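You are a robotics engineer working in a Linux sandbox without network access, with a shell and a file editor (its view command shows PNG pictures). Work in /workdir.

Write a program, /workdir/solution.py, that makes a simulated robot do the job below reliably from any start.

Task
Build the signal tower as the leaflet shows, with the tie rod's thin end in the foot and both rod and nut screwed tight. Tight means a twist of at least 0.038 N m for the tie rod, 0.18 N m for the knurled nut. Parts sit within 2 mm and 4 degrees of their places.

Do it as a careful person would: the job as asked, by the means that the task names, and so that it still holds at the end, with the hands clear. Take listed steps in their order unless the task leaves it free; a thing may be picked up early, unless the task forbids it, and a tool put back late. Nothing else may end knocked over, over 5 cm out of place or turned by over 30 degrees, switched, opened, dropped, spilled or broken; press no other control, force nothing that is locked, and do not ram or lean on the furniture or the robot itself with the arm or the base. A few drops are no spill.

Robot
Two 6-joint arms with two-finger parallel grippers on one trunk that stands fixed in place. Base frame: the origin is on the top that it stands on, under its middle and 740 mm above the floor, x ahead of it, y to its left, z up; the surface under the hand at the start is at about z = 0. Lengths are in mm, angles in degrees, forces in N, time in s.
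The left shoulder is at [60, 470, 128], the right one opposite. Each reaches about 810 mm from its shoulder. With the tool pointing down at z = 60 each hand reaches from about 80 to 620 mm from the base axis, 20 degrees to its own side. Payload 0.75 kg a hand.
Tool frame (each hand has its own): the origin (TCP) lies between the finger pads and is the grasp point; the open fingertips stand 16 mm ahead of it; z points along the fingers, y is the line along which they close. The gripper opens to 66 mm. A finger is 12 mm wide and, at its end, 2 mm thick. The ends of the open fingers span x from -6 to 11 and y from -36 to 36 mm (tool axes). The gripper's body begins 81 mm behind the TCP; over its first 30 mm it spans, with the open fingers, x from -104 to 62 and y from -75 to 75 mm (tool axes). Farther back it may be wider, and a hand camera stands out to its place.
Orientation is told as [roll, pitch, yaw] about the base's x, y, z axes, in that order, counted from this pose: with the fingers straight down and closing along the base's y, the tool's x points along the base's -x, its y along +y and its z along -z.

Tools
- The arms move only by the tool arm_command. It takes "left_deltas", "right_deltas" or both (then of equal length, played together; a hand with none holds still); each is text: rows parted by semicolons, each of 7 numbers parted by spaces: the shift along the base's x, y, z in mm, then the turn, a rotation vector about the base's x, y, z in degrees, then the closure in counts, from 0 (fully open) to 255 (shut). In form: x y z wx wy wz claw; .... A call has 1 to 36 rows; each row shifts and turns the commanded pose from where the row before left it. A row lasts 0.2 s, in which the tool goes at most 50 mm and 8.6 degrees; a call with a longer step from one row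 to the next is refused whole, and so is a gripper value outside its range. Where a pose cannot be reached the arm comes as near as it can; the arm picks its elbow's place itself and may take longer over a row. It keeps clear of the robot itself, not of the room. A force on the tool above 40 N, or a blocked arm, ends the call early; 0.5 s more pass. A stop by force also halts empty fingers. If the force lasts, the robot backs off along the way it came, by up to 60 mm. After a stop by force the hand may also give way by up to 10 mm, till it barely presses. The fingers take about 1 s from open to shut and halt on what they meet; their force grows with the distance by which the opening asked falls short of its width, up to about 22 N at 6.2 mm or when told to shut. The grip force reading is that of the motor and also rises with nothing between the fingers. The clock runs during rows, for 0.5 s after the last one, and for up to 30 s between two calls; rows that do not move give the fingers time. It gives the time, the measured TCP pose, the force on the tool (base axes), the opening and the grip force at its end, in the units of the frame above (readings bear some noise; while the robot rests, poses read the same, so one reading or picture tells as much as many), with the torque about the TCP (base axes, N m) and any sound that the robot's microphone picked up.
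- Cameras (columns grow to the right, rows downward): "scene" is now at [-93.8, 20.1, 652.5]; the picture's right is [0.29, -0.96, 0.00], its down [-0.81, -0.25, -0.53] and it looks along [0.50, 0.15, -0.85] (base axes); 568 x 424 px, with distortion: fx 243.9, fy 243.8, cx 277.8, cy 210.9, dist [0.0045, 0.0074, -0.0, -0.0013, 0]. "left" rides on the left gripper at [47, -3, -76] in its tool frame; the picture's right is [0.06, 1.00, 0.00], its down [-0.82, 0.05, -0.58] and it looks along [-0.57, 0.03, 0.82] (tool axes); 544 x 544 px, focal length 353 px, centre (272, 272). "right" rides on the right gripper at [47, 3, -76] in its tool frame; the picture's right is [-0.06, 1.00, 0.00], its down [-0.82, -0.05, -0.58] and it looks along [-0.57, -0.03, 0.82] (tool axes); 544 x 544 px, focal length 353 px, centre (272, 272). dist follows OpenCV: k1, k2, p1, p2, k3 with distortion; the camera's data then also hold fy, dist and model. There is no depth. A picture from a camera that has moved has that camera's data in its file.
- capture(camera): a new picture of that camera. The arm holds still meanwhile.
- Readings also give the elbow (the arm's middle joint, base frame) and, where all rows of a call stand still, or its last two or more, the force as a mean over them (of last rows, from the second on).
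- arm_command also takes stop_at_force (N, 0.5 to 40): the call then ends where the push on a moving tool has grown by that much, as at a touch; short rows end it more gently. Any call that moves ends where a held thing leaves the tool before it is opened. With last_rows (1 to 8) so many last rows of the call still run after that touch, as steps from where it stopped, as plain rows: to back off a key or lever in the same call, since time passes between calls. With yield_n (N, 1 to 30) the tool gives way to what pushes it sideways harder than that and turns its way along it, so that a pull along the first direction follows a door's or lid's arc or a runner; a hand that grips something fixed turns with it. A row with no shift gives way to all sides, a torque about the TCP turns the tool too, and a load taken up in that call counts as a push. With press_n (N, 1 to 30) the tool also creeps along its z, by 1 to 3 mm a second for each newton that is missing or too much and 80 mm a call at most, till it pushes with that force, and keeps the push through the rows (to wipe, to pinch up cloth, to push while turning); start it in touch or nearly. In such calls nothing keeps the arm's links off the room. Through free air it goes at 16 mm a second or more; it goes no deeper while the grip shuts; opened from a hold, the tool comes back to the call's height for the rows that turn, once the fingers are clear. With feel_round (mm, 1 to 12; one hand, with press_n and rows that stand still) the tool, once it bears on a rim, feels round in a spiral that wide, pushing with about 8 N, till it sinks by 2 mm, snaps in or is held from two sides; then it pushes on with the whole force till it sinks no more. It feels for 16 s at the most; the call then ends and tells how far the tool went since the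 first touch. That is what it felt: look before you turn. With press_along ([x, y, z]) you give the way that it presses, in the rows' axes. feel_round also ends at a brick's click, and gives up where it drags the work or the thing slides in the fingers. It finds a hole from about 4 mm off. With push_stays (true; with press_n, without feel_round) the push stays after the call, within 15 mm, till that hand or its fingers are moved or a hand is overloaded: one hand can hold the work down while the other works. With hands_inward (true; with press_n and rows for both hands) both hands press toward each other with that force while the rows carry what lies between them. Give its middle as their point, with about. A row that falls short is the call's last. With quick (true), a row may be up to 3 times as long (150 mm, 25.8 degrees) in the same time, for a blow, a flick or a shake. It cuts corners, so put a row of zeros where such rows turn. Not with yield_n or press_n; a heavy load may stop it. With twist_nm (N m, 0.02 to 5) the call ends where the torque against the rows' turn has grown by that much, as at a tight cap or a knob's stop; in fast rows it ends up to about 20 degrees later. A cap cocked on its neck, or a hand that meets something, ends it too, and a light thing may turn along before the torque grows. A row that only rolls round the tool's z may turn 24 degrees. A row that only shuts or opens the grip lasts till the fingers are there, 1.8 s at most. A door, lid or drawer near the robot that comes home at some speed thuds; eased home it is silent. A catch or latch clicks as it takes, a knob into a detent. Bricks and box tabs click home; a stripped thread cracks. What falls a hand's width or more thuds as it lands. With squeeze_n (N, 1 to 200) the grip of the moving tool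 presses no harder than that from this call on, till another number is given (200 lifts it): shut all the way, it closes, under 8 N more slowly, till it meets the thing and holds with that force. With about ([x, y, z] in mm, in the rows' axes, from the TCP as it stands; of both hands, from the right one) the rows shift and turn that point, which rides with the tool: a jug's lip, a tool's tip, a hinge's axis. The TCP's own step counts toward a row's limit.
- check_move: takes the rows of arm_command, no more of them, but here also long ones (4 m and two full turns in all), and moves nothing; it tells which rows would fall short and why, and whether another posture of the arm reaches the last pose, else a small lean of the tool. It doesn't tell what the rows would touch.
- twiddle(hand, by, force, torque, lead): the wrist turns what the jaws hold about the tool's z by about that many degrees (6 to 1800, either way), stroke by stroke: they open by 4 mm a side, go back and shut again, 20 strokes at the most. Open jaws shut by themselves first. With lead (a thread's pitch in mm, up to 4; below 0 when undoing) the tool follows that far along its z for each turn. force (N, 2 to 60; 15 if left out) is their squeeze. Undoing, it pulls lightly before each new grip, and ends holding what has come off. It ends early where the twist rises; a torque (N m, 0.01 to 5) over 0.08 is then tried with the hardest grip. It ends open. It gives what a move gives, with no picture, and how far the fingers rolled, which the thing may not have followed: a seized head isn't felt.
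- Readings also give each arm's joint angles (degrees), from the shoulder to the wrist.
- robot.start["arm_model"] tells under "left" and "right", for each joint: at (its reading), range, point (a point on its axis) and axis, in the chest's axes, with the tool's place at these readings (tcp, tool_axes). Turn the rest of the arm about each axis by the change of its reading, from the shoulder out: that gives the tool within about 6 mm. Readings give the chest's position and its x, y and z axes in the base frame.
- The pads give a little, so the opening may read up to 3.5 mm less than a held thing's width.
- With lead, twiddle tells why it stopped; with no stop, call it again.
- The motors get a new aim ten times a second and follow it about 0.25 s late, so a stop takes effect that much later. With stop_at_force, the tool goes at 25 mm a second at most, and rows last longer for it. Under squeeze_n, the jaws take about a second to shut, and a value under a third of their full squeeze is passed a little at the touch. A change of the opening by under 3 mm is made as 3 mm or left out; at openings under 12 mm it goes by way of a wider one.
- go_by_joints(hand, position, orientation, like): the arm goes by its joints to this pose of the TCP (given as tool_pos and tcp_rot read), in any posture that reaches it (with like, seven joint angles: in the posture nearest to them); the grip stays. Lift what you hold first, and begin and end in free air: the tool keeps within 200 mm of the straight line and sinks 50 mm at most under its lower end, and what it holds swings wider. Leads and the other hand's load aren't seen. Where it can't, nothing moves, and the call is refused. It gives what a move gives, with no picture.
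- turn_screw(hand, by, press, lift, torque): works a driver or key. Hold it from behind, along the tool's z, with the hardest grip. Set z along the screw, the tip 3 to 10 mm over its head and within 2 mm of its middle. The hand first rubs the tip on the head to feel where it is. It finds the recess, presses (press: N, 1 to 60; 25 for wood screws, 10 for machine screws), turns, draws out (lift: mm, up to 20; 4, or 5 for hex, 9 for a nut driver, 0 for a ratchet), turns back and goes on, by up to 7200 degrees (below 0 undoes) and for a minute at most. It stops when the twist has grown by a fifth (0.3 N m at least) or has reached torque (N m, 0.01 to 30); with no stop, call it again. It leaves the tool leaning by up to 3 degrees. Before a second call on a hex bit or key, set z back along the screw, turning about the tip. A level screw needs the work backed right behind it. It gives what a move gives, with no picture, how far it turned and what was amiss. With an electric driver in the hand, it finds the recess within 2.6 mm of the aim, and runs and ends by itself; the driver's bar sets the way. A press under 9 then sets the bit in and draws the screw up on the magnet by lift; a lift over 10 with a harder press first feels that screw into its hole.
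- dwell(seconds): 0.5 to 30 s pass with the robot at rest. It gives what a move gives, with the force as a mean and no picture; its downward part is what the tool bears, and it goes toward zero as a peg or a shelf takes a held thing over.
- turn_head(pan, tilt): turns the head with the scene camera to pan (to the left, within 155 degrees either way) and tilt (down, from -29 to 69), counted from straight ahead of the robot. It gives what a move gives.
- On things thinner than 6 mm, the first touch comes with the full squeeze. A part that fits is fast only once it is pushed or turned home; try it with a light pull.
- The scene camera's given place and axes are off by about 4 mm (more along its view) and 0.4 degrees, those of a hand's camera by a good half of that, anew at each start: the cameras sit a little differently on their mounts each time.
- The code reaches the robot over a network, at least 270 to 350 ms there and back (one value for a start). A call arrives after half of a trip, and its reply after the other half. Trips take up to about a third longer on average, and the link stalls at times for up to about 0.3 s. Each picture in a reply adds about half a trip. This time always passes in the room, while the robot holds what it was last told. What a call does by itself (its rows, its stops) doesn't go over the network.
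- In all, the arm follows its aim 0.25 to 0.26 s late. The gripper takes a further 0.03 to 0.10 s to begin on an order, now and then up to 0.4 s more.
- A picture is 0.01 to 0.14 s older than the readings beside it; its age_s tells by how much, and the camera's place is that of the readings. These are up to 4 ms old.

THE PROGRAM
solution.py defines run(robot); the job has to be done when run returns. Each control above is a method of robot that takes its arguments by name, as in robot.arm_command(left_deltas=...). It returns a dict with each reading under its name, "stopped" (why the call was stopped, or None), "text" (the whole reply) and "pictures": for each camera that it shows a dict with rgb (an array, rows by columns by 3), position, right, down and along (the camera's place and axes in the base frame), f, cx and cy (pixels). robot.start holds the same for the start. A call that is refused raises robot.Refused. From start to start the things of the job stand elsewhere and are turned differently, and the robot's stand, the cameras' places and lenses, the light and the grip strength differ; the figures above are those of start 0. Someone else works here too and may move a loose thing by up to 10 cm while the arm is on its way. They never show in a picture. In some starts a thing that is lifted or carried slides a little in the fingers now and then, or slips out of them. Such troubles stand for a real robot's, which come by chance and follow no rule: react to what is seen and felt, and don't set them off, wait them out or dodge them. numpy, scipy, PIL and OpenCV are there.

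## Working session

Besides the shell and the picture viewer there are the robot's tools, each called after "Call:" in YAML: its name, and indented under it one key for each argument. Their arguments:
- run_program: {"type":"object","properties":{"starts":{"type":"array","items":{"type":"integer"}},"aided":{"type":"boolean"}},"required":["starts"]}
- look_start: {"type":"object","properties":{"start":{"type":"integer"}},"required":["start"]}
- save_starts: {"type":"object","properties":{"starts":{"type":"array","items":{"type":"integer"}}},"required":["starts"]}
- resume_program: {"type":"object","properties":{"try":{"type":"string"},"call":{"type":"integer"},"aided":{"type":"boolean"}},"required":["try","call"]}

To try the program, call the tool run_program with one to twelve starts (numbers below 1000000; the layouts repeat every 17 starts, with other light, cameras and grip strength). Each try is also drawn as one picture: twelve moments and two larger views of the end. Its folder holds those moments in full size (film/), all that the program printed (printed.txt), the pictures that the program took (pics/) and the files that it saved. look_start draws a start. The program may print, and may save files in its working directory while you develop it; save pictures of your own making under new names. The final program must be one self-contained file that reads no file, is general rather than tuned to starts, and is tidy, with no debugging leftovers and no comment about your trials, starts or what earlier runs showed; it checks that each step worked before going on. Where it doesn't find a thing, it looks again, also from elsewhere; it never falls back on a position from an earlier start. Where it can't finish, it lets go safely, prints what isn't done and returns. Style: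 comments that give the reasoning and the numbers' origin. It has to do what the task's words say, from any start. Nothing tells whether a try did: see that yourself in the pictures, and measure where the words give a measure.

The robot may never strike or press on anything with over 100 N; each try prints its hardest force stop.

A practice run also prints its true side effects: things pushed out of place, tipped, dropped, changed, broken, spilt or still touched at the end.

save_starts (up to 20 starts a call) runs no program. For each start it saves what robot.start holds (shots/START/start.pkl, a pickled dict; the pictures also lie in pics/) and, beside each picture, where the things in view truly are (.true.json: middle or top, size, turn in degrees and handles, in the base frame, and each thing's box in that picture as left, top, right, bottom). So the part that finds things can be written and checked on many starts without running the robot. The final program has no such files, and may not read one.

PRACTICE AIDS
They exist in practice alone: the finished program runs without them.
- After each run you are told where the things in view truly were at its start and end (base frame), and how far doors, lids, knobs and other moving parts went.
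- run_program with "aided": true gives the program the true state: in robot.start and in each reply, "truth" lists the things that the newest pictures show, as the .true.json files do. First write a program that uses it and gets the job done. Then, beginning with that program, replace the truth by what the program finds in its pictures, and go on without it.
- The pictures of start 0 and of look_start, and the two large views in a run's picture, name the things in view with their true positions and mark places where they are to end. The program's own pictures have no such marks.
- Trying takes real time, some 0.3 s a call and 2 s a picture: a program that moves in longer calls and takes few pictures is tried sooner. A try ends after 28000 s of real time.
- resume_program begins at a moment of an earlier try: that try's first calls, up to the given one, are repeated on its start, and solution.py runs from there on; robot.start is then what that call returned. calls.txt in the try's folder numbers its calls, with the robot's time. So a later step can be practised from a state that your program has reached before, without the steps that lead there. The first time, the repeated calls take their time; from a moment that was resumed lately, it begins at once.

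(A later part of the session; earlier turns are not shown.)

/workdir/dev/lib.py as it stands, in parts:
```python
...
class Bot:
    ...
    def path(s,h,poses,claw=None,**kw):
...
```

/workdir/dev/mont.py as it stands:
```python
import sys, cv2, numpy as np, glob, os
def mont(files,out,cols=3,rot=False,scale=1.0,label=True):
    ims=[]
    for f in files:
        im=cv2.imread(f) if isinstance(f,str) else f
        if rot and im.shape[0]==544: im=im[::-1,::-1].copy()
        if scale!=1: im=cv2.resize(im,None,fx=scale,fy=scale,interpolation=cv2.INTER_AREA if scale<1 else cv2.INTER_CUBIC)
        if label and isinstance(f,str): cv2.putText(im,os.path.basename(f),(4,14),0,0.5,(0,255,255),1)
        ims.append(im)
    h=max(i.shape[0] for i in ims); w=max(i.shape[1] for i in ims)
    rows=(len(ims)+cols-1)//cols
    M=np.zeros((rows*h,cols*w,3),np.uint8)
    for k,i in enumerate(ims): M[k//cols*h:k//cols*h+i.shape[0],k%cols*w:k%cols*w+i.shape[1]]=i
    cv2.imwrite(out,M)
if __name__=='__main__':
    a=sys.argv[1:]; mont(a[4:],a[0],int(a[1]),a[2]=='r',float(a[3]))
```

```bash
cd /workdir; cat src/70_job.py
```

```text
# ---------------------------------------------------------------------------------- the job

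HEADINGS = np.arange(0, 360, 5.0)
# Grasps as (height on the part, lean from its axis, how far the TCP stays back), the best first.
# The hand comes from the side so that the rod can rise through the part past the camera, and
# takes the low parts with its fingertips to keep them off the board.
GRASPS = {ROD: [(102, 62, 7), (102, 75, 10), (102, 90, 14.5)],
          TIER: [(22, 47, 0), (22, 42, 0), (22, 52, 0), (24, 32, 2), (24, 20, 4), (22, 62, 0)],
          COVER: [(12, 40, 10), (12, 30, 10), (12, 18, 10), (11, 55, 10)],
          NUT: [(12.5, 40, 10), (12.5, 30, 10), (12.5, 18, 10), (11, 55, 8)]}
GRASPS[BUZZER] = GRASPS[TIER]
HOVER = 60.0                                    # from this high the camera measures a part before the grasp


def opening(shape):
    """A gap that leaves 8 mm or more on either side of a part."""
    return min(66, 2 * shape.radius + (22 if shape is ROD else 17))


def grasp_path(grasps):
    """The way down to each grasp, square to the line along which the fingers close."""
    y = grasps[:, :3, 1]
    return shift(unit(Z - y * y[:, 2:])[:, None] * np.array([[HOVER], [HOVER / 2], [0]])) @ grasps[:, None]


def squared(pose):
    """A held part's pose in the tool frame, spun about its own axis until its y lies along the tool's."""
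    return pose @ turn(2, np.degrees(np.arctan2(-pose[1, 0], pose[1, 1])))


class Job(Survey):

    # ---- taking a part

    def plan_grasp(self, name, part, to_fit):
        """The best arm and grasp path for a part, or None; to_fit asks for a grasp in which it can go on the tower."""
        shape, plans = part.shape, []
        any_grasps = [(shape.height / 2, lean, 12) for lean in range(-165, 181, 15)]
        for rank, (height, lean, back) in enumerate(GRASPS[shape] if to_fit else any_grasps):
            grasps = tool_pose(Z * height, HEADINGS, lean) @ shift(-Z * back)
            paths = grasp_path(part.pose @ grasps)
            # A part that is to be put down again is best taken with the hand leaning by 45 degrees.
            handicap = 8 * rank if to_fit else np.abs(angle(axis_of(paths[:, 0]), -Z) - 45) / 1.5
            for arm in self.arms:
                worth = self.rate(arm, paths, opening(shape), (name,)) - handicap
                plans.append((worth.max(), arm, paths[worth.argmax()], inv(grasps[0])))
        for worth, arm, path, held in sorted(plans, key=lambda plan: -plan[0]):
            if worth > -np.inf and (not to_fit or self.plan_fitting(arm, name, held) is not None):
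                return arm, path
        return None

    def fetch(self, name):
        """Take a part in a grasp in which it can go on the tower; returns the arm."""
        confirmed = False
        for _ in range(10):
            self.search(name)
            plan = self.plan_grasp(name, self.parts[name], True)
            to_fit, plan = plan is not None, plan or self.plan_grasp(name, self.parts[name], False)
            if plan is None:                                # its pose may have been misjudged
                self.forget(name)
                continue
            arm, path = plan
            off = untwist(inv(arm.tool()) @ path[0])
            if confirmed and norm(off[:3]) < 25 and norm(off[3:]) < 20:
                self.take(arm, name, path)
                if to_fit:
                    return arm
                self.put_down(arm, name)
                confirmed = False
            else:
                self.park(self.other(arm))
                self.grip(arm, opening(SHAPES[name]))
                self.travel(arm, arm.joints(path[0]))
                confirmed = self.confirm(name, self.look(arm))
        raise Failed(f"the {name} could not be taken")

    def take(self, arm, name, path):
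        """Go down a grasp path, shut the fingers on the part and lift it."""
        shape, pose = self.parts[name]
        try:
            self.straight(arm, path[1])
            if self.straight(arm, path[2], 8, stop_at_force=20):
                raise Failed(f"the hand met something on its way down to the {name}")
            error = self.settle(arm, np.zeros(3), origin(path[2]), 1.5, 1.0)
            gap = self.grip(arm, 0)
            trace("take", name, error, gap, arm.q)  # dev
            # The pads give by up to 3.5 mm.
            if not -4.5 < gap - 2 * shape.radius < 2:
                raise Failed(f"the fingers shut to {gap:.0f} mm at the {name}")
        except Failed:
            self.grip(arm, opening(shape))
            self.straight(arm, path[0])
            raise
        finally:
            self.forget(name)
        # The pads have centred the part and set it square to them.
        held = inv(arm.tool()) @ pose
        arm.load = Part(shape, squared(along(origin(held) * [1, 0, 1], axis_of(held) * [1, 0, 1])))
        self.straight(arm, shift(Z * (HOVER + 10)) @ arm.tool())

    def put_down(self, arm, name):
        """Put the held part where there is room and where it can be taken to fit it: upright, or else on its side."""
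        shape, held = arm.load.shape, self.see_load(arm, self.look(arm))
        spots = GRID[::10, ::10].reshape(-1, 3)
        spots = spots[off_board(self.room.board, spots) < -45]
        # About 370 mm from its shoulder an arm can come from all sides.
        worth = np.minimum(self.room.distance(spots, ("floor",)), 110) - np.abs(norm(spots - origin(arm.nominal_base)) - 380) / 4
        for lean, spot in itertools.product((0, -90, 90), spots[np.argsort(-worth)[:12:2]]):
            middle = np.r_[spot[:2], BOARD_TOP + (shape.radius if lean else shape.height / 2)]
            poses = shift(middle) @ turn(2, HEADINGS[::3]) @ turn(1, lean) @ shift(-Z * shape.height / 2)
            paths = grasp_path(poses @ inv(held))
            worth = self.rate(arm, paths, opening(shape))
            for k in np.argsort(-worth)[:4]:
                if worth[k] > -np.inf and self.plan_grasp(name, Part(shape, poses[k]), True):
                    self.travel(arm, arm.joints(paths[k, 0]))
                    self.straight(arm, shift(Z * 8) @ paths[k, 2])
                    self.straight(arm, shift(-Z) @ paths[k, 2], 3)
                    arm.load = None
                    self.grip(arm, opening(shape))
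                    self.straight(arm, paths[k, 0])
                    self.note(name, poses[k], None)
                    return
        raise Failed(f"there is no place to put the {name} down")

    def see_load(self, arm, view):
        """Measure how the held part sits in the fingers, where it may have slid; returns its pose in the tool frame."""
        shape, held = arm.load
        tool, whole = arm.tool(view.q), view.copy()
        whole.free[:] = 1                                   # the part is in front of the fingers
        pose, score = fit_shape(shape, tool @ held, [whole], [2, 1, 2, 3])
        if score < 0.6:
            # It can only slide between the pads and swing about the line through them.
            swung = tool @ turn(1, np.arange(-30, 31, 5.0)) @ held
            pose, score = max((pose, score), locate(shape, swung, whole, 12, [2, 1, 2, 3]), key=lambda fit: fit[1])
        trace("held", round(score, 2), untwist(inv(held) @ inv(tool) @ pose))  # dev
        if score > 0.35:
            arm.load = Part(shape, squared(inv(tool) @ pose))
        return arm.load.pose

    # ---- fitting it

    def plan_fitting(self, arm, name, held):
        """The best heading from which the arm can fit a part held like this, or None.

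        It first holds the part beyond the rod, to see both, and leaves toward the hand's back.
        """
        shape = SHAPES[name]
        top, end = (HOLE + 30, HOLE - 3) if shape is ROD else (ROD_TOP + 10, SEATS[name] + 5 * (shape is NUT))
        places = [(-(shape.radius + 18) * (shape is not ROD), 0, top), *np.linspace(Z * top, Z * end, 6), (55, 0, end + 3)]
        paths = self.tower @ turn(2, HEADINGS)[:, None] @ shift(np.array(places)) @ inv(held)
        worth = self.rate(arm, paths, opening(shape), (name,))
        return HEADINGS[worth.argmax()] if worth.max() > -np.inf else None

    def holding_at(self, arm, tower, heading, height, out=0.0):
        """The tool's pose with the held part's underside at a height on the tower, or that far out toward the hand."""
        return tower @ turn(2, heading) @ shift([out, 0, height]) @ inv(arm.load.pose)

    def release(self, arm, name, heading):
        """Let go of a part that is on the tower and draw the hand back."""
        arm.load = None
        self.built.append(name)
        self.set_tower(origin(self.tower))
        self.grip(arm, opening(SHAPES[name]))
        self.straight(arm, shift(turn(2, heading)[:3, 0] * 55 + Z * 3) @ arm.tool())

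    def watch_hole(self, holder, heading):
        """Bring the free hand's camera to see the foot's hole from the side of the hand that holds the rod."""
        arm, hole = self.other(holder), origin(self.tower) + Z * HOLE
        qs = self.viewpoints(arm, np.tile(hole + Z * 15, (3000, 1)), 160, 220, 58)
        cameras = arm.camera(qs, arm.errors)
        # The higher the hole lies in the picture, the less the fingers hide of the foot.
        across = np.abs(unit(origin(cameras) - hole) @ turn(2, heading)[:3, 1])
        self.grip(arm, 66)
        self.travel(arm, qs[np.argmax(across - norm((qs - arm.q) * JOINT_SWEEP) / 1000)])

    def see_rod_tip(self, arm):
        """Measure the held rod with both cameras, each against the foot; returns the way from its tip to the hole."""
        views = [self.look(self.other(arm)), self.look(arm)]
        tool = arm.tool(views[1].q)
        for k, view in enumerate(views):
            around = view.copy()
            around.hide(ROD.hull(tool @ arm.load.pose, 1))
            foot, score = (self.see_tower(around, 110), 1) if k == 0 else fit_shape(FOOT, self.tower, [around], [2, 2, 0.5, 0.02])
            if foot is None:
                raise Failed("the foot was not where it had been")
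            view.pose = shift(apply(self.tower, Z[None] * HOLE)[0] - apply(foot, Z[None] * HOLE)[0]) @ view.pose
            trace("  foot", score, origin(foot) - origin(self.tower))  # dev
        keep(self, views, "tip")  # dev
        pose, score = fit_shape(ROD, tool @ arm.load.pose, views, [2, 2, 2, 2], (8, 5, 3, 2))
        trace("  rod", round(score, 2), untwist(inv(tool @ arm.load.pose) @ pose), "tip", origin(pose) - origin(self.tower) - Z * HOLE)  # dev
        arm.load = Part(ROD, squared(inv(tool) @ pose))
        return origin(self.tower) + Z * HOLE - origin(pose)

    def insert_rod(self, arm, heading):
        """Stand the rod's thin end in the foot's hole."""
        self.travel(arm, arm.joints(self.holding_at(arm, self.tower, heading, HOLE + 30)))
        self.watch_hole(arm, heading)
        self.see_rod_tip(arm)
        for _ in range(4):
            self.straight(arm, self.holding_at(arm, self.tower, heading, HOLE + 10), 8)
            for _ in range(3):
                self.settle(arm, origin(arm.load.pose), origin(self.tower) + Z * (HOLE + 4), 0.5)
                if norm(self.see_rod_tip(arm)[:2]) < 1:
                    break
            # The tip sinks 2.6 mm before its thread meets the foot's; the rest is the soft arm's push.
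            self.straight(arm, shift(-Z * 11) @ arm.tool(), 3)
            way = self.see_rod_tip(arm)
            if norm(way[:2]) < 1.3:
                self.release(arm, "rod", heading)
                self.park(self.other(arm))
                return
        self.straight(arm, self.holding_at(arm, self.tower, heading, HOLE + 30), 8)
        raise Failed("the rod's tip did not find the hole")

    def thread(self, arm, name, heading):
        """Lower a part over the rod onto the one below, or the nut onto the rod's thread."""
        shape = SHAPES[name]
        self.travel(arm, arm.joints(self.holding_at(arm, self.tower, heading, ROD_TOP + 10, -shape.radius - 18)))
        view = self.look(arm)
        keep(self, [view], name + "_over")  # dev
        view.hide(shape.hull(arm.tool(view.q) @ self.see_load(arm, view), 1))
        tower = self.see_tower(view)
        if tower is None:
            raise Failed("the tower was not where it had been")

        def lower_to(height, pace, **options):
            """Returns by how much the part stays above that height."""
            stop = self.straight(arm, self.holding_at(arm, tower, heading, height), pace, **options)
            lag = origin(inv(tower) @ arm.tool() @ arm.load.pose) - Z * height
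            trace("lower", round(height), lag, self.reply[arm.name + "_wrist_force"], stop)  # dev
            return lag[2]

        lower_to(ROD_TOP + 10, 15)
        lower_to(ROD_TOP + 3, 5)
        self.settle(arm, origin(arm.load.pose), apply(tower, Z[None] * (ROD_TOP + 3))[0], 0.6 if shape is NUT else 1.2)
        # The nut goes 6.6 mm down before its thread meets the rod's.
        entered = lower_to(ROD_TOP - 7, 2) < 3.5 if shape is NUT else lower_to(ROD_TOP - 10, 3) < 4.5
        if entered and shape is not NUT:
            entered = lower_to(SEATS[name] + 8, 10, stop_at_force=20) < 6 and lower_to(SEATS[name] - 3, 4) < 7
        if not entered:
            lower_to(ROD_TOP + 10, 10)
            raise Failed(f"the {name} did not go down the rod")
        self.release(arm, name, heading)
        view = self.look(arm)
        keep(self, [view], name + "_after")  # dev
        self.see_tower(view)

    def mount(self, name):
        if name not in self.built:
            arm = next((arm for arm in self.arms if arm.load), None) or self.fetch(name)
            heading = self.plan_fitting(arm, name, arm.load.pose)
            if heading is None:
                self.put_down(arm, name)
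                raise Failed(f"the {name} has slid too far in the fingers")
            if name == "rod":
                self.insert_rod(arm, heading)
            else:
                self.thread(arm, name, heading)

    # ---- screwing

    def roll(self, arm, angles, gap=None, **options):
        """Turn the wrist's last joint through the angles, all other joints at rest; then set the gap."""
        poses = arm.command @ turn(2, np.array(angles, float) - arm.read_joints(arm.command)[5])
        return self.send(arm, poses, None if gap is None else claw_for(gap), **options)

    def stroke(self, arm, name, steps, twist_nm):
        """Take a new grip and turn clockwise by the steps; returns the turn made, and whether the twist ended it."""
        shape, start = SHAPES[name], -sum(steps) / 2
        self.roll(arm, [arm.q[5]], 2 * shape.radius + 11)
        self.roll(arm, np.linspace(arm.q[5], start, int(abs(arm.q[5] - start) / 22) + 2)[1:], 0)
        if not -4.5 < arm.gap - 2 * shape.radius < 2:
            raise Failed(f"the fingers shut to {arm.gap:.0f} mm at the {name}")
        before = arm.q[5]
        stop = self.roll(arm, start + np.cumsum([0, *steps]), twist_nm=twist_nm)
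        trace("stroke", name, round(arm.q[5] - before), arm.gap, origin(inv(self.tower) @ arm.tool()), self.reply[arm.name + "_moment"][2], stop and stop[:60])  # dev
        return arm.q[5] - before, stop is not None

    def screw(self, name):
        """Turn the rod or the nut from straight above until it is tight."""
        height, seated, tight = SCREWS[name]
        arm = min(self.arms, key=lambda arm: norm(origin(arm.nominal_base) - origin(self.tower)))
        shoulder = origin(arm.nominal_base) - origin(self.tower)
        heading = np.degrees(np.arctan2(shoulder[1], shoulder[0])) + 180

        def above(tower, up=0.0, out=0.0):
            return tower @ tool_pose(Z * (height + up), heading, 0) @ shift(X * out)

        # So high up the arm is almost stretched; it comes in sideways from its shoulder's side.
        self.park(self.other(arm))
        self.grip(arm, 40)
        self.travel(arm, arm.joints(above(self.tower, 12, 50)))
        view = self.look(arm)
        keep(self, [view], name + "_screw")  # dev
        tower = self.see_tower(view)
        if tower is None:
            raise Failed("the tower was not where it had been")
        try:
            self.straight(arm, above(tower, 8), 10)
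            self.straight(arm, above(tower), 5)
            self.settle(arm, np.zeros(3), origin(above(tower)), 0.7)
            self.grip(arm, 2 * SHAPES[name].radius + 11)
            turned = 0
            while turned < 3200:
                step, stopped = self.stroke(arm, name, [6, 6, 12] + [23] * 12, seated)
                turned += max(step, 60)
                if stopped and any(self.stroke(arm, name, [4] * 10, tight)[1] for _ in range(2)):
                    return
            raise Failed(f"the {name} did not get tight")
        finally:
            self.grip(arm, 40)
            self.roll(arm, np.linspace(arm.q[5], arm.joints(above(tower))[5], 10))
            self.straight(arm, above(tower, 8), 5)
            self.straight(arm, above(tower, 12, 55))

    # ---- the whole

    def persist(self, step, *arguments):
        """Do a step, trying again from the state that a failure leaves."""
        for attempt in range(6):
            try:
                return step(*arguments)
            except (Failed, self.robot.Refused) as why:
                if attempt == 5:
                    raise
                print(f"Trying again: {why}")
                for arm in self.arms:
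                    arm.command_known = False

    def build(self):
        for name in SHAPES:
            if name not in self.done:
                self.persist(self.mount, name)
                if name in SCREWS:
                    self.persist(self.screw, name)
                self.done.append(name)
                mark(self, name)  # dev
        for arm in self.arms:
            self.park(arm)


# Where the TCP grips above the foot's underside, the twist (N m) that tells that the thread has
# run down, and the twist that counts as tight: a little over what the task asks.
SCREWS = {"rod": (HOLE + 165, 0.03, 0.04), "nut": (SEATS["nut"] + 22.5, 0.06, 0.205)}
```

```bash
cd /workdir; cut -c1-220 runs/031_start0/trace.txt
```

```text
[16 29] tower 0.85 [ 1.2  0.1 -0.6] [0. 0.]
[36 73] found red [-136.   176.5   25.9] 0
[36 73] found orange [ 60.6 250.9  26.3] 0
[36 73] found green [-113.2  262.4   25.8] 1
[36 73] found blue [  16.1 -166.6   25.2] 0
[36 73] found nut [  66.4 -243.2   15.8] 1
[36 73] found buzzer [ -67.9 -201.4   25.4] 0
[36 73] found white [126.3 123.4  27. ] 0
[36 73] found cover [-100.9 -123.3   18.8] 0
[36 73] found rod [ 108.  -118.4   25. ] 90
[36 73] found rod [ 106.4 -178.7   25. ] 90
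[36 73] ==== CHECKPOINT prepared
[39 84] confirm rod 0.58 [-0.1  0.   0. ] True
[39 84] found rod [ 106.3 -178.7   25. ] 90
[42 90] take rod [-0.7  0.5  0. ] 6.8 [ 36.6  17.1 112.1  31.1  40.8 -79.8]
[48 105] tower 0.86 [0.5 0.2 0.6] [ 0.1 -0. ]
[48 105]   foot 1 [0.  0.  0.6]
[48 105]   foot 0.6458333333333334 [-0.9  1.1  0.1]
[48 105]   rod 0.84 [ 1.   0.9 -1.7  0.  -0.3 -0. ] tip [-0.2 -0.  28.4]
[59 118] tower 0.87 [ 0.1 -0.   0.5] [ 0.1 -0. ]
[59 118]   foot 1 [0.  0.  0.5]
[59 118]   foot 0.5428571428571428 [-1.1  1.2  0.1]
[59 118]   rod 0.86 [ 0.2  0.2 -0.9  0.  -0.1 -0. ] tip [-0.6 -0.2  4.8]
[62 121] tower 0.87 [-0.   0.   0.5] [0.1 0. ]
[62 121]   foot 1 [0.  0.  0.5]
[62 121]   foot 0.5 [-1.   1.3  0.1]
[62 121]   rod 0.87 [ 0.8  0.6  0.5  0.4 -0.4  0. ] tip [ 0.2  0.1 -2.6]
[69 141] tower 0.76 [-0.8  1.1  0. ] [0.1 0. ]
[79 162] stroke rod 299 6.8 [  0.1  -0.4 211.5] 0.04 None
[82 175] stroke rod 300 6.8 [ -1.6   0.4 211.2] 0.06 None
[85 187] stroke rod 299 6.8 [ -1.2   0.1 211.4] 0.03 None
[88 200] stroke rod 299 6.8 [ -0.2   0.1 211.2] 0.04 None
[91 213] stroke rod 299 6.8 [ -0.7   0.7 211.6] 0.04 None
[94 225] stroke rod 299 6.8 [ -0.5   0.2 212.4] 0.05 None
[97 237] stroke rod 299 6.8 [ -1.2   0.3 212.2] 0.04 None
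[100 248] stroke rod 135 6.8 [  0.2  -1.  212.8] -0.08 stopped in row 11 (left hand): the torque grew by the amount
[103 255] stroke rod 39 6.8 [  0.1  -0.1 212.9] -0.09 stopped in row 11 (left hand): the torque grew by the amount
[107 263] ==== CHECKPOINT rod
[112 273] confirm buzzer 0.84 [0.3 0.7 0.4] True
[112 273] found buzzer [ -67.6 -200.7   25.8] 1
[115 280] take buzzer [0.9 0.5 0.3] 47.5 [ 40.6   7.3 138.3  61.4  51.1  47.8]
[119 288] held 0.69 [-0.7  0.3 -1.1  0.3  0.5 -0. ]
[119 288] tower 0.69 [-0.2 -0.9  0.6] [ 0.1 -0. ]
[120 290] lower 253 [0.9 1.4 2.7] [3.0, 5.8, 0.8] None
[121 292] lower 246 [1.  0.2 2.8] [1.8, 5.1, 1.2] None
[123 296] lower 233 [ 0.1  0.9 -2. ] [1.2, 1.3, 2.1] None
[124 304] lower 56 [0.  0.9 3.8] [1.1, 0.5, 2.0] None
[125 306] lower 45 [0.1 1.  2.2] [-0.4, 0.2, 4.0] None
[128 309] tower 0.74 [-0.2  0.6  0. ] [ 0.3 -0.2]
[128 309] ==== CHECKPOINT buzzer
[133 323] confirm white 0.82 [ 2.2 -0.6 -1.3] True
[133 323] found white [128.5 122.8  25.6] 2
[136 331] take white [-0.4 -1.3 -0.6] 47.1 [-59.5  22.3 114.7  73.9  45.   61.8]
[140 339] held 0.75 [ 1.9  0.1  0.5  0.1 -2.2  0. ]
[140 339] tower 0.73 [ 0.2 -0.1  0.3] [0. 0.]
[141 341] lower 253 [-0.2 -0.4  0.4] [0.7, -5.1, 1.4] None
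[142 343] lower 246 [1.4 0.  0.7] [1.5, -4.7, 0.7] None
[144 346] lower 233 [0.8 0.2 0.8] [-0.6, -1.7, 2.1] None
[145 353] lower 83 [-0.3 -1.2  1.9] [0.6, -0.7, 2.9] None
[146 355] lower 72 [-0.1 -1.1  3.5] [-0.2, -1.7, 5.2] None
[149 358] tower 0.72 [ 0.1 -0.4  0.3] [-0.3  0.1]
[149 358] ==== CHECKPOINT white
[153 369] confirm blue 1.0 [-0.2  1.1  0.3] True
[153 369] found blue [  15.8 -165.5   25.5] 2
[157 378] take blue [-0.9 -0.3 -0.7] 47.5 [ 36.1  16.7 124.3  63.   51.7  54.7]
[161 386] held 0.72 [-0.2  1.5 -0.7  1.9 -0.9  0. ]
[161 386] tower 0.68 [-0.4  0.3  0.7] [-0.1 -0.1]
[162 389] lower 253 [2.  0.4 3.1] [2.0, 5.4, 2.4] None
[163 391] lower 246 [-0.8 -0.7  3.6] [2.1, 5.4, 2.0] None
[172 403] lower 233 [ 0.6 -0.2  5.4] [2.9, 5.8, 1.5] None
[173 404] lower 253 [-0.1  2.3  2.5] [-1.2, -5.3, -3.0] None
[177 411] held 0.84 [ 0.  -0.6 -0.2 -1.4 -0.4 -0. ]
[177 411] tower 0.66 [0.  0.2 0.6] [-0.2 -0. ]
[178 414] lower 253 [ 0.9  0.  -0.7] [2.0, 5.8, 1.3] None
[179 415] lower 246 [-0.7 -0.4  0.7] [2.3, 5.3, 1.3] None
[180 418] lower 233 [ 1.1  0.3 -0.5] [0.2, 1.4, 2.1] None
[181 423] lower 110 [-0.1  0.3  0.4] [-0.1, 0.6, 2.1] None
[182 425] lower 99 [-0.5  1.1  1.5] [0.3, 0.7, 3.0] None
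[185 428] tower 0.77 [0.  0.4 0.2] [-0.1  0.1]
[185 428] ==== CHECKPOINT blue
[189 440] confirm green 1.0 [ 0.1 -0.4 -0.4] True
[189 440] found green [-113.2  262.    25.4] 1
[192 448] take green [0.8 0.1 0.3] 46.7 [-27.6   7.9 139.6 -40.9  74.2 -25. ]
[196 457] held 0.72 [ 2.1  0.2  0.1  1.1 -2.7  0. ]
[196 457] tower 0.83 [-0.2 -0.4  0.4] [-0.   0.1]
[197 460] lower 253 [ 1.4  0.  -0.2] [2.9, -5.5, 2.1] None
[198 461] lower 246 [-0.1  0.   1.6] [3.9, -3.8, 2.0] None
[201 466] lower 233 [-0.1  0.1 -0.5] [0.7, -1.1, 1.9] None
[202 471] lower 137 [ 0.3 -0.8  1.8] [0.6, -0.6, 2.7] None
[203 473] lower 126 [ 0.4 -1.1  3.6] [0.5, -1.2, 5.1] None
[206 476] tower 0.86 [ 0.1 -0.4  0. ] [-0.1  0.1]
[206 476] ==== CHECKPOINT green
[208 480] confirm orange 1.0 [ 0.5 -0.5 -0.6] True
[208 480] found orange [ 61.1 250.5  25.6] 2
[211 488] take orange [1.2 0.1 0.4] 47.1 [ -8.9  13.3 131.3 -64.2  61.4 -42.6]
[215 496] held 0.66 [ 1.1  0.4  0.2 -0.4 -2.4  0. ]
[215 496] tower 0.85 [ 0.2  0.2 -0.2] [-0.1  0.1]
[216 499] lower 253 [ 0.6  0.1 -0.3] [2.3, -4.5, 1.2] None
[217 501] lower 246 [-3.  -0.   2.8] [1.9, -2.7, 1.8] None
[220 505] lower 233 [-0.4 -0.5  0.6] [0.7, -1.8, 1.5] None
[221 509] lower 164 [-0.1 -0.8  1.6] [1.2, 0.1, 1.7] None
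[222 511] lower 153 [ 0.6 -0.4  3.6] [0.3, 0.6, 4.7] None
[225 514] tower 0.81 [-0.5 -0.2 -0.2] [0.  0.1]
[225 514] ==== CHECKPOINT orange
[228 521] confirm red 1.0 [-0.7 -0.3 -0.7] True
[228 521] found red [-136.6  176.2   25.2] 2
[231 529] take red [-0.2 -0.9  0.4] 47.1 [-45.8  15.5 127.5 -46.3  75.3 -32.1]
[235 538] held 0.71 [ 2.7  0.4  0.5  1.2 -2.2 -0.1]
[235 538] tower 0.76 [0.6 0.4 0.2] [-0.1  0.1]
[236 541] lower 253 [-1.8 -0.1  1.1] [2.6, -5.2, 1.7] None
[237 542] lower 246 [ 0.2  0.5 -0.7] [-0.1, -0.9, 1.4] None
[238 544] lower 233 [ 0.1  0.1 -0.8] [1.9, -0.9, 2.0] None
[239 547] lower 191 [-0.6 -1.1  3.4] [2.0, -1.5, 2.6] None
[240 549] lower 180 [ 0.  -1.2  3. ] [-0.1, -0.8, 7.0] None
[243 552] tower 0.81 [-0.4 -0.  -0.3] [-0.1 -0. ]
[243 552] ==== CHECKPOINT red
[246 560] confirm cover 0.89 [-1.1  0.6 -0.1] True
[246 560] found cover [-102.  -122.7   18.6] 1
[249 570] take cover [-1.4 -0.1 -0.1] 48.3 [ 56.5  14.6 122.1  47.9  50.5  63.5]
[253 581] held 0.81 [-1.   0.4 -1.   0.1  1.2  0. ]
[253 581] tower 0.89 [ 0.3  0.  -0.6] [-0.1 -0. ]
[254 584] lower 253 [ 0.6  0.5 -0.1] [2.2, 5.5, 1.5] None
[255 586] lower 246 [-0.3 -0.2  0.2] [1.5, 4.9, 2.3] None
[256 588] lower 233 [ 0.2 -0.5  4. ] [1.1, 5.9, 1.3] None
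[257 590] lower 218 [-0.3 -0.2  0.3] [1.3, 1.5, 2.8] None
[258 592] lower 207 [0.5 1.  2.2] [0.6, 0.6, 4.8] None
[261 595] tower 0.83 [-0.4 -0.1 -0.6] [0.2 0.1]
[261 595] ==== CHECKPOINT cover
[266 609] confirm nut 0.93 [ 0.  -0.1 -0.7] True
[266 609] found nut [  66.4 -243.3   15.1] 0
[270 618] take nut [0.6 0.6 0.7] 25.1 [ 65.5  13.5 125.2 -58.5  51.9 -57.2]
[274 627] held 0.64 [ 1.5  0.3  0.4  0.4  1.6 -0. ]
[274 627] tower 0.55 [ 1.2  0.4 -0.6] [-0. -0.]
[275 630] lower 253 [-1.   1.   1.9] [1.7, 5.5, 1.5] None
[276 632] lower 246 [-1.8 -1.2 -2.2] [0.4, 5.7, 2.2] None
[285 645] lower 236 [-1.  -0.1  1.3] [1.3, 6.5, 1.7] None
[288 648] tower 0.78 [-1.  -0.5 -0.3] [0.2 0.1]
[293 662] tower 0.77 [0.1 0.5 0.1] [0.1 0.2]
[299 680] stroke nut 299 25.1 [  0.    0.2 252.7] 0.04 None
[302 693] stroke nut 299 24.7 [ -1.3   0.8 253.2] 0.03 None
[305 705] stroke nut 299 24.7 [ -1.6   0.6 254.1] 0.02 None
[308 717] stroke nut 300 24.7 [ -0.4   0.1 253.6] 0.08 None
[311 730] stroke nut 299 24.3 [ -0.9   0.8 252.5] 0.06 None
[314 742] stroke nut 299 24.3 [ -2.    0.7 253.4] 0.05 None
[317 754] stroke nut 299 24.3 [ -0.8  -0.1 253.2] 0.05 None
[320 763] stroke nut 36 24.3 [  0.7   0.9 254.7] -0.08 stopped in row 6 (left hand): the torque grew by the amount 
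[323 773] stroke nut 40 24.7 [  0.   -1.7 252. ] 0.3 None
[326 780] stroke nut 19 24.3 [ -0.8   0.5 252.1] -0.15 stopped in row 7 (left hand): the torque grew by the amount 
[330 788] ==== CHECKPOINT nut
```

```bash
cd /workdir; grep -n "CHECKPOINT" runs/031_start5/trace.txt; grep -n "found nut" runs/031_start5/trace.txt | head; awk '/CHECKPOINT cover/{f=1} f' runs/031_start5/trace.txt | cut -c1-200 | head -70; cat runs/031_start5/printed.txt | head -30
```

```text
12:[36 72] ==== CHECKPOINT prepared
47:[126 281] ==== CHECKPOINT rod
59:[149 329] ==== CHECKPOINT buzzer
71:[170 375] ==== CHECKPOINT white
83:[191 424] ==== CHECKPOINT blue
95:[211 474] ==== CHECKPOINT green
113:[243 533] ==== CHECKPOINT orange
125:[263 582] ==== CHECKPOINT red
137:[281 624] ==== CHECKPOINT cover
6:[36 72] found nut [ 159.  -273.1   11.3] 90
139:[352 835] found nut [ 158.4 -276.7   11.2] 89
141:[355 841] found nut [ 159.5 -274.7    9.7] 163
143:[360 857] found nut [ 162.4 -270.    10.2] 161
145:[363 863] found nut [ 161.7 -275.3   11.2] 164
147:[366 870] found nut [ 157.8 -272.2   10.4] 91
149:[433 1062] found nut [ 159.1 -272.5   11.8] 90
151:[449 1119] found nut [ 153.2 -271.1   19.9] 88
153:[522 1340] found nut [ 158.9 -272.3   11.4] 90
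155:[538 1379] found nut [ 159.1 -272.6   11.1] 89
[281 624] ==== CHECKPOINT cover
[286 640] confirm nut 0.45 [ 3.   0.2 -1.1] False
[352 835] found nut [ 158.4 -276.7   11.2] 89
[355 841] confirm nut 0.46 [ 1.1  2.  -1.5] True
[355 841] found nut [ 159.5 -274.7    9.7] 163
[360 857] confirm nut 0.57 [2.9 4.7 0.4] True
[360 857] found nut [ 162.4 -270.    10.2] 161
[363 863] confirm nut 0.47 [-0.7 -5.2  1. ] True
[363 863] found nut [ 161.7 -275.3   11.2] 164
[366 870] confirm nut 0.61 [-4.   3.1 -0.7] True
[366 870] found nut [ 157.8 -272.2   10.4] 91
[370 883] confirm nut 0.41 [ 3.4 -0.6  0.4] False
[433 1062] found nut [ 159.1 -272.5   11.8] 90
[436 1073] confirm nut 0.41 [-0.5 -0.2 -5.1] False
[449 1119] found nut [ 153.2 -271.1   19.9] 88
[453 1130] confirm nut 0.53 [ 9.1 -3.7 -9.4] False
[522 1340] found nut [ 158.9 -272.3   11.4] 90
[525 1350] confirm nut 0.39 [-0.3 -1.4 -1.8] False
[538 1379] found nut [ 159.1 -272.6   11.1] 89
[542 1391] confirm nut 0.37 [ 0.1 -0.5 -4.2] False
[567 1452] found nut [ 158.1 -272.9   11.7] 87
[570 1458] confirm nut 0.73 [0.6 0.7 1. ] True
[570 1458] found nut [ 158.7 -272.2   12.8] 90
[573 1467] confirm nut 0.44 [ 3.3 -0.7 -3.8] False
[591 1514] found nut [ 161.7 -271.5   10.7] 18
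[595 1523] confirm nut 0.69 [-3.9 -0.5  0.7] True
[595 1523] found nut [ 157.8 -272.    11.4] 92
[599 1537] confirm nut 0.47 [ 3.3 -1.  -2. ] True
[599 1537] found nut [ 161.1 -273.1    9.5] 166
[602 1542] confirm nut 0.58 [-3.1  1.1  3.5] True
[602 1542] found nut [ 158. -272.   13.] 88
[605 1548] confirm nut 0.5 [ 1.8 -1.4 -4. ] True
[605 1548] found nut [ 159.9 -273.3    8.9] 164
[610 1564] confirm nut 0.95 [-1.3  0.9  5.6] True
[610 1564] found nut [ 158.6 -272.4   14.6] 89
[615 1580] confirm nut 0.48 [ 1.2 -0.  -4.8] True
[615 1580] found nut [ 159.8 -272.4    9.8] 162
[621 1596] confirm nut 0.63 [-18.1  -0.9   0.8] False
[626 1608] found nut [ 158.7 -272.4   11.3] 89
[631 1621] confirm nut 0.45 [ 3.4 -0.1 -1.6] False
[651 1672] found nut [ 160.9 -277.1   11.1] 166
[655 1684] confirm nut 0.89 [-2.4  4.9  2. ] True
[655 1684] found nut [ 158.5 -272.1   13.1] 90
[658 1695] confirm nut 0.48 [ 3.8 -0.8 -4.1] True
[658 1695] found nut [ 162.3 -272.9    9. ] 163
[662 1708] confirm nut 0.65 [-4.3  0.6  1.3] True
[662 1708] found nut [ 158.  -272.3   10.3] 90
[666 1721] confirm nut 0.53 [-0.5 -2.2  2.8] True
[666 1721] found nut [ 157.5 -274.5   13.1] 17
[669 1726] confirm nut 0.74 [0.7 2.5 0.1] True
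[669 1726] found nut [ 158.2 -272.    13.2] 90
[672 1732] confirm nut 0.54 [ 1.  -2.9 -2.3] True
[672 1732] found nut [ 159.2 -274.9   11. ] 164
[677 1747] confirm nut 0.45 [ 3.2 -2.1 -4. ] True
[677 1747] found nut [ 162.5 -277.     7. ] 179
[682 1762] confirm nut 0.73 [-3.9  5.3  4.9] True
[682 1762] found nut [ 158.6 -271.7   11.9] 89
[686 1768] confirm nut 0.5 [ 0.9 -1.2 -0.4] True
[686 1768] found nut [ 159.4 -272.9   11.5] 162
[691 1784] confirm nut 0.41 [ 1.7  1.7 -1.6] False
[696 1793] found nut [ 149.3 -273.3   10.7] 166
[698 1797] found nut [ 158.8 -273.    11.1] 89
[702 1810] confirm nut 0.44 [ 2.1 -0.2 -1.2] False
[760 1958] Traceback (most recent call last):
  File "/workdir/dev/go.py", line 12, in run
    w.build(); print('DONE',w.reply['time_s'],'cpu',round(time.process_time()-t0))
    ~~~~~~~^^
  File "/workdir/dev/tower.py", line 1699, in build
    self.persist(self.mount, name)
    ~~~~~~~~~~~~^^^^^^^^^^^^^^^^^^
Trying again: the orange did not go down the rod
Trying again: the nut was not found
Trying again: the nut was not found
Trying again: the nut was not found
Trying again: the nut could not be taken
Trying again: the nut could not be taken
FAILED Failed('the nut was not found')
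```

```bash
cd /workdir; ls runs/031_start5/pics | sed -n '1,400p' | grep png | tr '\n' ' ' | cut -c1-3000; cat dev/show.py; cat dev/harness.py
```

```text
000_left.png 000_right.png 000_scene.png 007_scene.png 009_left.png 012_left.png 014_left.png 017_left.png 019_left.png 022_left.png 024_left.png 028_right.png 031_right.png 033_right.png 036_right.png 038_right.png 041_right.png 043_right.png 049_right.png 065_left.png 066_right.png 078_left.png 079_right.png 082_left.png 083_right.png 094_left.png 095_right.png 097_left.png 098_right.png 107_left.png 162_right.png 173_right.png 182_right.png 186_left.png 194_left.png 205_left.png 211_right.png 219_right.png 228_right.png 233_left.png 241_left.png 250_left.png 254_left.png 261_left.png 274_left.png 285_left.png 290_right.png 298_right.png 306_right.png 309_left.png 317_left.png 325_left.png 331_right.png 334_right.png 336_right.png 341_left.png 344_right.png 347_left.png 350_right.png 354_left.png 357_right.png 360_left.png 362_left.png 365_right.png 367_right.png 371_left.png 373_left.png 377_right.png 380_left.png 384_right.png 387_left.png 391_right.png 394_left.png 400_right.png 402_right.png 405_right.png 410_right.png 413_right.png 417_right.png 421_right.png 424_right.png 426_right.png 429_left.png 432_right.png 434_right.png 438_left.png 441_right.png 444_left.png 448_right.png 450_right.png 453_left.png 457_left.png 460_right.png 463_left.png 465_left.png 468_right.png 470_right.png 474_left.png 477_right.png 480_left.png 485_right.png 487_right.png 490_right.png 493_right.png 496_right.png 499_left.png 501_left.png 504_right.png 508_right.png 511_right.png 514_right.png 517_left.png 520_right.png 523_left.png 525_left.png 528_right.png 530_right.png 533_left.png 537_left.png 540_right.png 543_right.png 546_left.png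 548_left.png 551_right.png 553_right.png 557_right.png 560_right.png 563_left.png 566_right.png 569_right.png 571_right.png 575_left.png 577_left.png 580_right.png 583_right.png 587_right.png 589_right.png 592_left.png 594_left.png 597_right.png 601_right.png 604_right.png 606_right.png 609_left.png 611_left.png 614_right.png 618_left.png 621_right.png 624_left.png 627_right.png 630_right.png 633_right.png 636_right.png 638_right.png 641_left.png 644_right.png 647_left.png 652_right.png 656_right.png 660_right.png 663_right.png 666_right.png 671_right.png 676_right.png 683_right.png 686_right.png 688_right.png 693_right.png 696_right.png 699_right.png 703_left.png 706_right.png 709_left.png 714_right.png 718_right.png 721_right.png 725_right.png 729_right.png 732_right.png 735_right.png 740_right.png 746_right.png 750_right.png 755_right.png 758_right.png 760_right.png 762_right.png 766_right.png 769_right.png 771_right.png 776_left.png 778_left.png 781_right.png 783_right.png 787_left.png 790_right.png 793_left.png 797_left.png 801_right.png 803_right.png 
from harness import *
from tower import *
from mont import mont
def getview(path):
    v,arms=pickle.load(open(path,'rb')); v.rgb=v.rgb.astype('f4'); v.image=cv2.GaussianBlur(np.sqrt(v.rgb/255),(0,0),0.8); return v,arms
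def canvas(v,sc=2,mask=False,gain=1.0):
    im=(255*np.clip(v.rgb[...,::-1]/255.,0,1)**(1/gain)).astype('u1')
    if mask: im[(v.free>0)&(cv2.erode(v.free,np.ones((3,3),'u1'))==0)]=(0,255,255)
    return cv2.resize(im,None,fx=sc,fy=sc,interpolation=cv2.INTER_CUBIC)
def dots(im,v,P,col=(0,255,0),sc=2,r=1):
    for u in v.project(P):
        if u[0]>-1e3 and abs(u).max()<5000: cv2.circle(im,tuple(((u+.5)*sc-.5).round().astype(int)),r,col,-1)
    return im
def crop(im,v,p,half,sc=2):
    u=((v.project(p[None])[0]+.5)*sc).astype(int); im=cv2.copyMakeBorder(im,*[half*2]*4,cv2.BORDER_CONSTANT); u=np.clip(u,-half,im.shape[0]-3*half)+half*2
    return im[u[1]-half:u[1]+half,u[0]-half:u[0]+half]
import pickle, sys, os, time, traceback, copy
sys.path.insert(0,'/workdir/dev')
import numpy as np
np.set_printoptions(precision=2,suppress=True,linewidth=200)
class Proxy:
    def __init__(s,robot):
        s._r=robot; s.start=robot.start; s.Refused=robot.Refused; s.n=0; s.log=[('start',{},s._slim(robot.start))]
    def _slim(s,r):
        r=dict(r)
        if r.get('pictures'): r['pictures']={k:{a:b for a,b in v.items() if a!='rgb'} for k,v in r['pictures'].items()}
        return r
    def __getattr__(s,name):
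        if name.startswith('__'): raise AttributeError(name)
        def f(**kw):
            r=getattr(s._r,name)(**kw); s.n+=1; s.log.append((name,kw,s._slim(r))); return r
        return f
    def save(s): pickle.dump(s.log,open('log.pkl','wb'))
def truth(robot):
    t=robot.start['truth']; t=t['things'] if isinstance(t,dict) else t
    return {x['name']:x for x in t}
def checkpoint(w,name):
    r=w.robot; w.robot=None
    try: pickle.dump(w,open(f'state_{name}.pkl','wb'))
    finally: w.robot=r
    print('CHECKPOINT',name,'call',r.n,'t',w.reply['time_s'])
def restore(path,robot):
    w=pickle.load(open(path,'rb')); w.robot=robot; return w
def keep(w,view,name):
    v=copy.copy(view); v.image=None; v.rgb=np.clip(v.rgb.round(),0,255).astype('u1'); pickle.dump((v,[copy.deepcopy(a) for a in w.arms]),open(f'view_{name}.pkl','wb'))
def reshape(w):
    import tower as t
    for n,(sh,P) in list(getattr(w,'parts',{}).items()):
        w.parts[n]=(t.ROD if 'rod' in n else t.NUT if 'nut' in n else t.COVER if 'cover' in n else t.BUZZER if 'buzz' in n else t.TIER,P)
    for a,(sh,I) in list(w.loads.items()):
        w.loads[a]=({204:t.ROD,16:t.NUT,19:t.COVER}.get(int(sh.height),t.TIER if len(sh.rings)==7 else t.BUZZER),I)
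    return w
def say(w,arm,tag=''):
    from tower import origin
    r=w.reply; print(f"[{w.robot.n} t={r['time_s']}] {tag}",'tcp',origin(arm.tool()),'cmd-read',origin(arm.command)-np.array(r[arm.name+'_tool_pos']),'F',r[arm.name+'_wrist_force'],'M',r[arm.name+'_moment'],'gap',arm.gap,r['stopped'] or '')
def extra(r):
    return ' | '.join(l for l in r['text'].split('\n') if not any(l.startswith(k) for k in ('left_','right_','chest','head','time_s')))[:600]
```

```bash
cd /workdir; cat dev/mont.py; python3 - <<'E'
import sys; sys.path.insert(0,'dev')
import cv2, numpy as np
fs=['380_left','384_right','387_left','391_right','394_left','400_right','402_right','405_right','410_right']
import glob
L=sorted(glob.glob('runs/031_start5/pics/*.png'))
print(len(L))
E
cat runs/031_start5/calls.txt | sed -n '280,290p' | cut -c1-150;  cat runs/031_start5/calls.txt | grep -c capture; cat runs/031_start5/calls.txt | grep -n capture | awk -F: '$1>280' | head -5 | cut -c1-200
```

```text
import sys, cv2, numpy as np, glob, os
def mont(files,out,cols=3,rot=False,scale=1.0,label=True):
    ims=[]
    for f in files:
        im=cv2.imread(f) if isinstance(f,str) else f
        if rot and im.shape[0]==544: im=im[::-1,::-1].copy()
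        if scale!=1: im=cv2.resize(im,None,fx=scale,fy=scale,interpolation=cv2.INTER_AREA if scale<1 else cv2.INTER_CUBIC)
        if label and isinstance(f,str): cv2.putText(im,os.path.basename(f),(4,14),0,0.5,(0,255,255),1)
        ims.append(im)
    h=max(i.shape[0] for i in ims); w=max(i.shape[1] for i in ims)
    rows=(len(ims)+cols-1)//cols
    M=np.zeros((rows*h,cols*w,3),np.uint8)
    for k,i in enumerate(ims): M[k//cols*h:k//cols*h+i.shape[0],k%cols*w:k%cols*w+i.shape[1]]=i
    cv2.imwrite(out,M)
if __name__=='__main__':
    a=sys.argv[1:]; mont(a[4:],a[0],int(a[1]),a[2]=='r',float(a[3]))
208
280 624.0 s arm_command
281 624.3 s capture
282 628.6 s arm_command
283 630.2 s arm_command
284 638.3 s arm_command
285 640.3 s arm_command
286 640.6 s capture
287 644.2 s arm_command
288 647.0 s arm_command
289 647.3 s capture
290 652.4 s arm_command
205
281:281 624.3 s capture
286:286 640.6 s capture
289:289 647.3 s capture
291:291 652.7 s capture
295:295 668.0 s capture
```

```bash
cd /workdir; cat > dev/pic.py <<'E'
import sys, glob, os
sys.path.insert(0,'/workdir/dev')
from mont import mont
def picmap(run):
    caps=[int(l.split()[0]) for l in open(run+'/calls.txt') if 'capture' in l]
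    L=[f for f in sorted(glob.glob(run+'/pics/*.png'),key=lambda f:int(os.path.basename(f).split('_')[0])) if not os.path.basename(f).startswith('000')]
    return dict(zip(caps[-len(L):] if len(caps)>len(L) else caps,L))
if __name__=='__main__':
    m=picmap(sys.argv[1]); mont([m[int(c)] for c in sys.argv[4:]],'/tmp/m.png',int(sys.argv[2]),True,float(sys.argv[3]))
E
python3 dev/pic.py runs/031_start5 3 0.9 286 355 360 363 610 655
```

```text
(no output)
```

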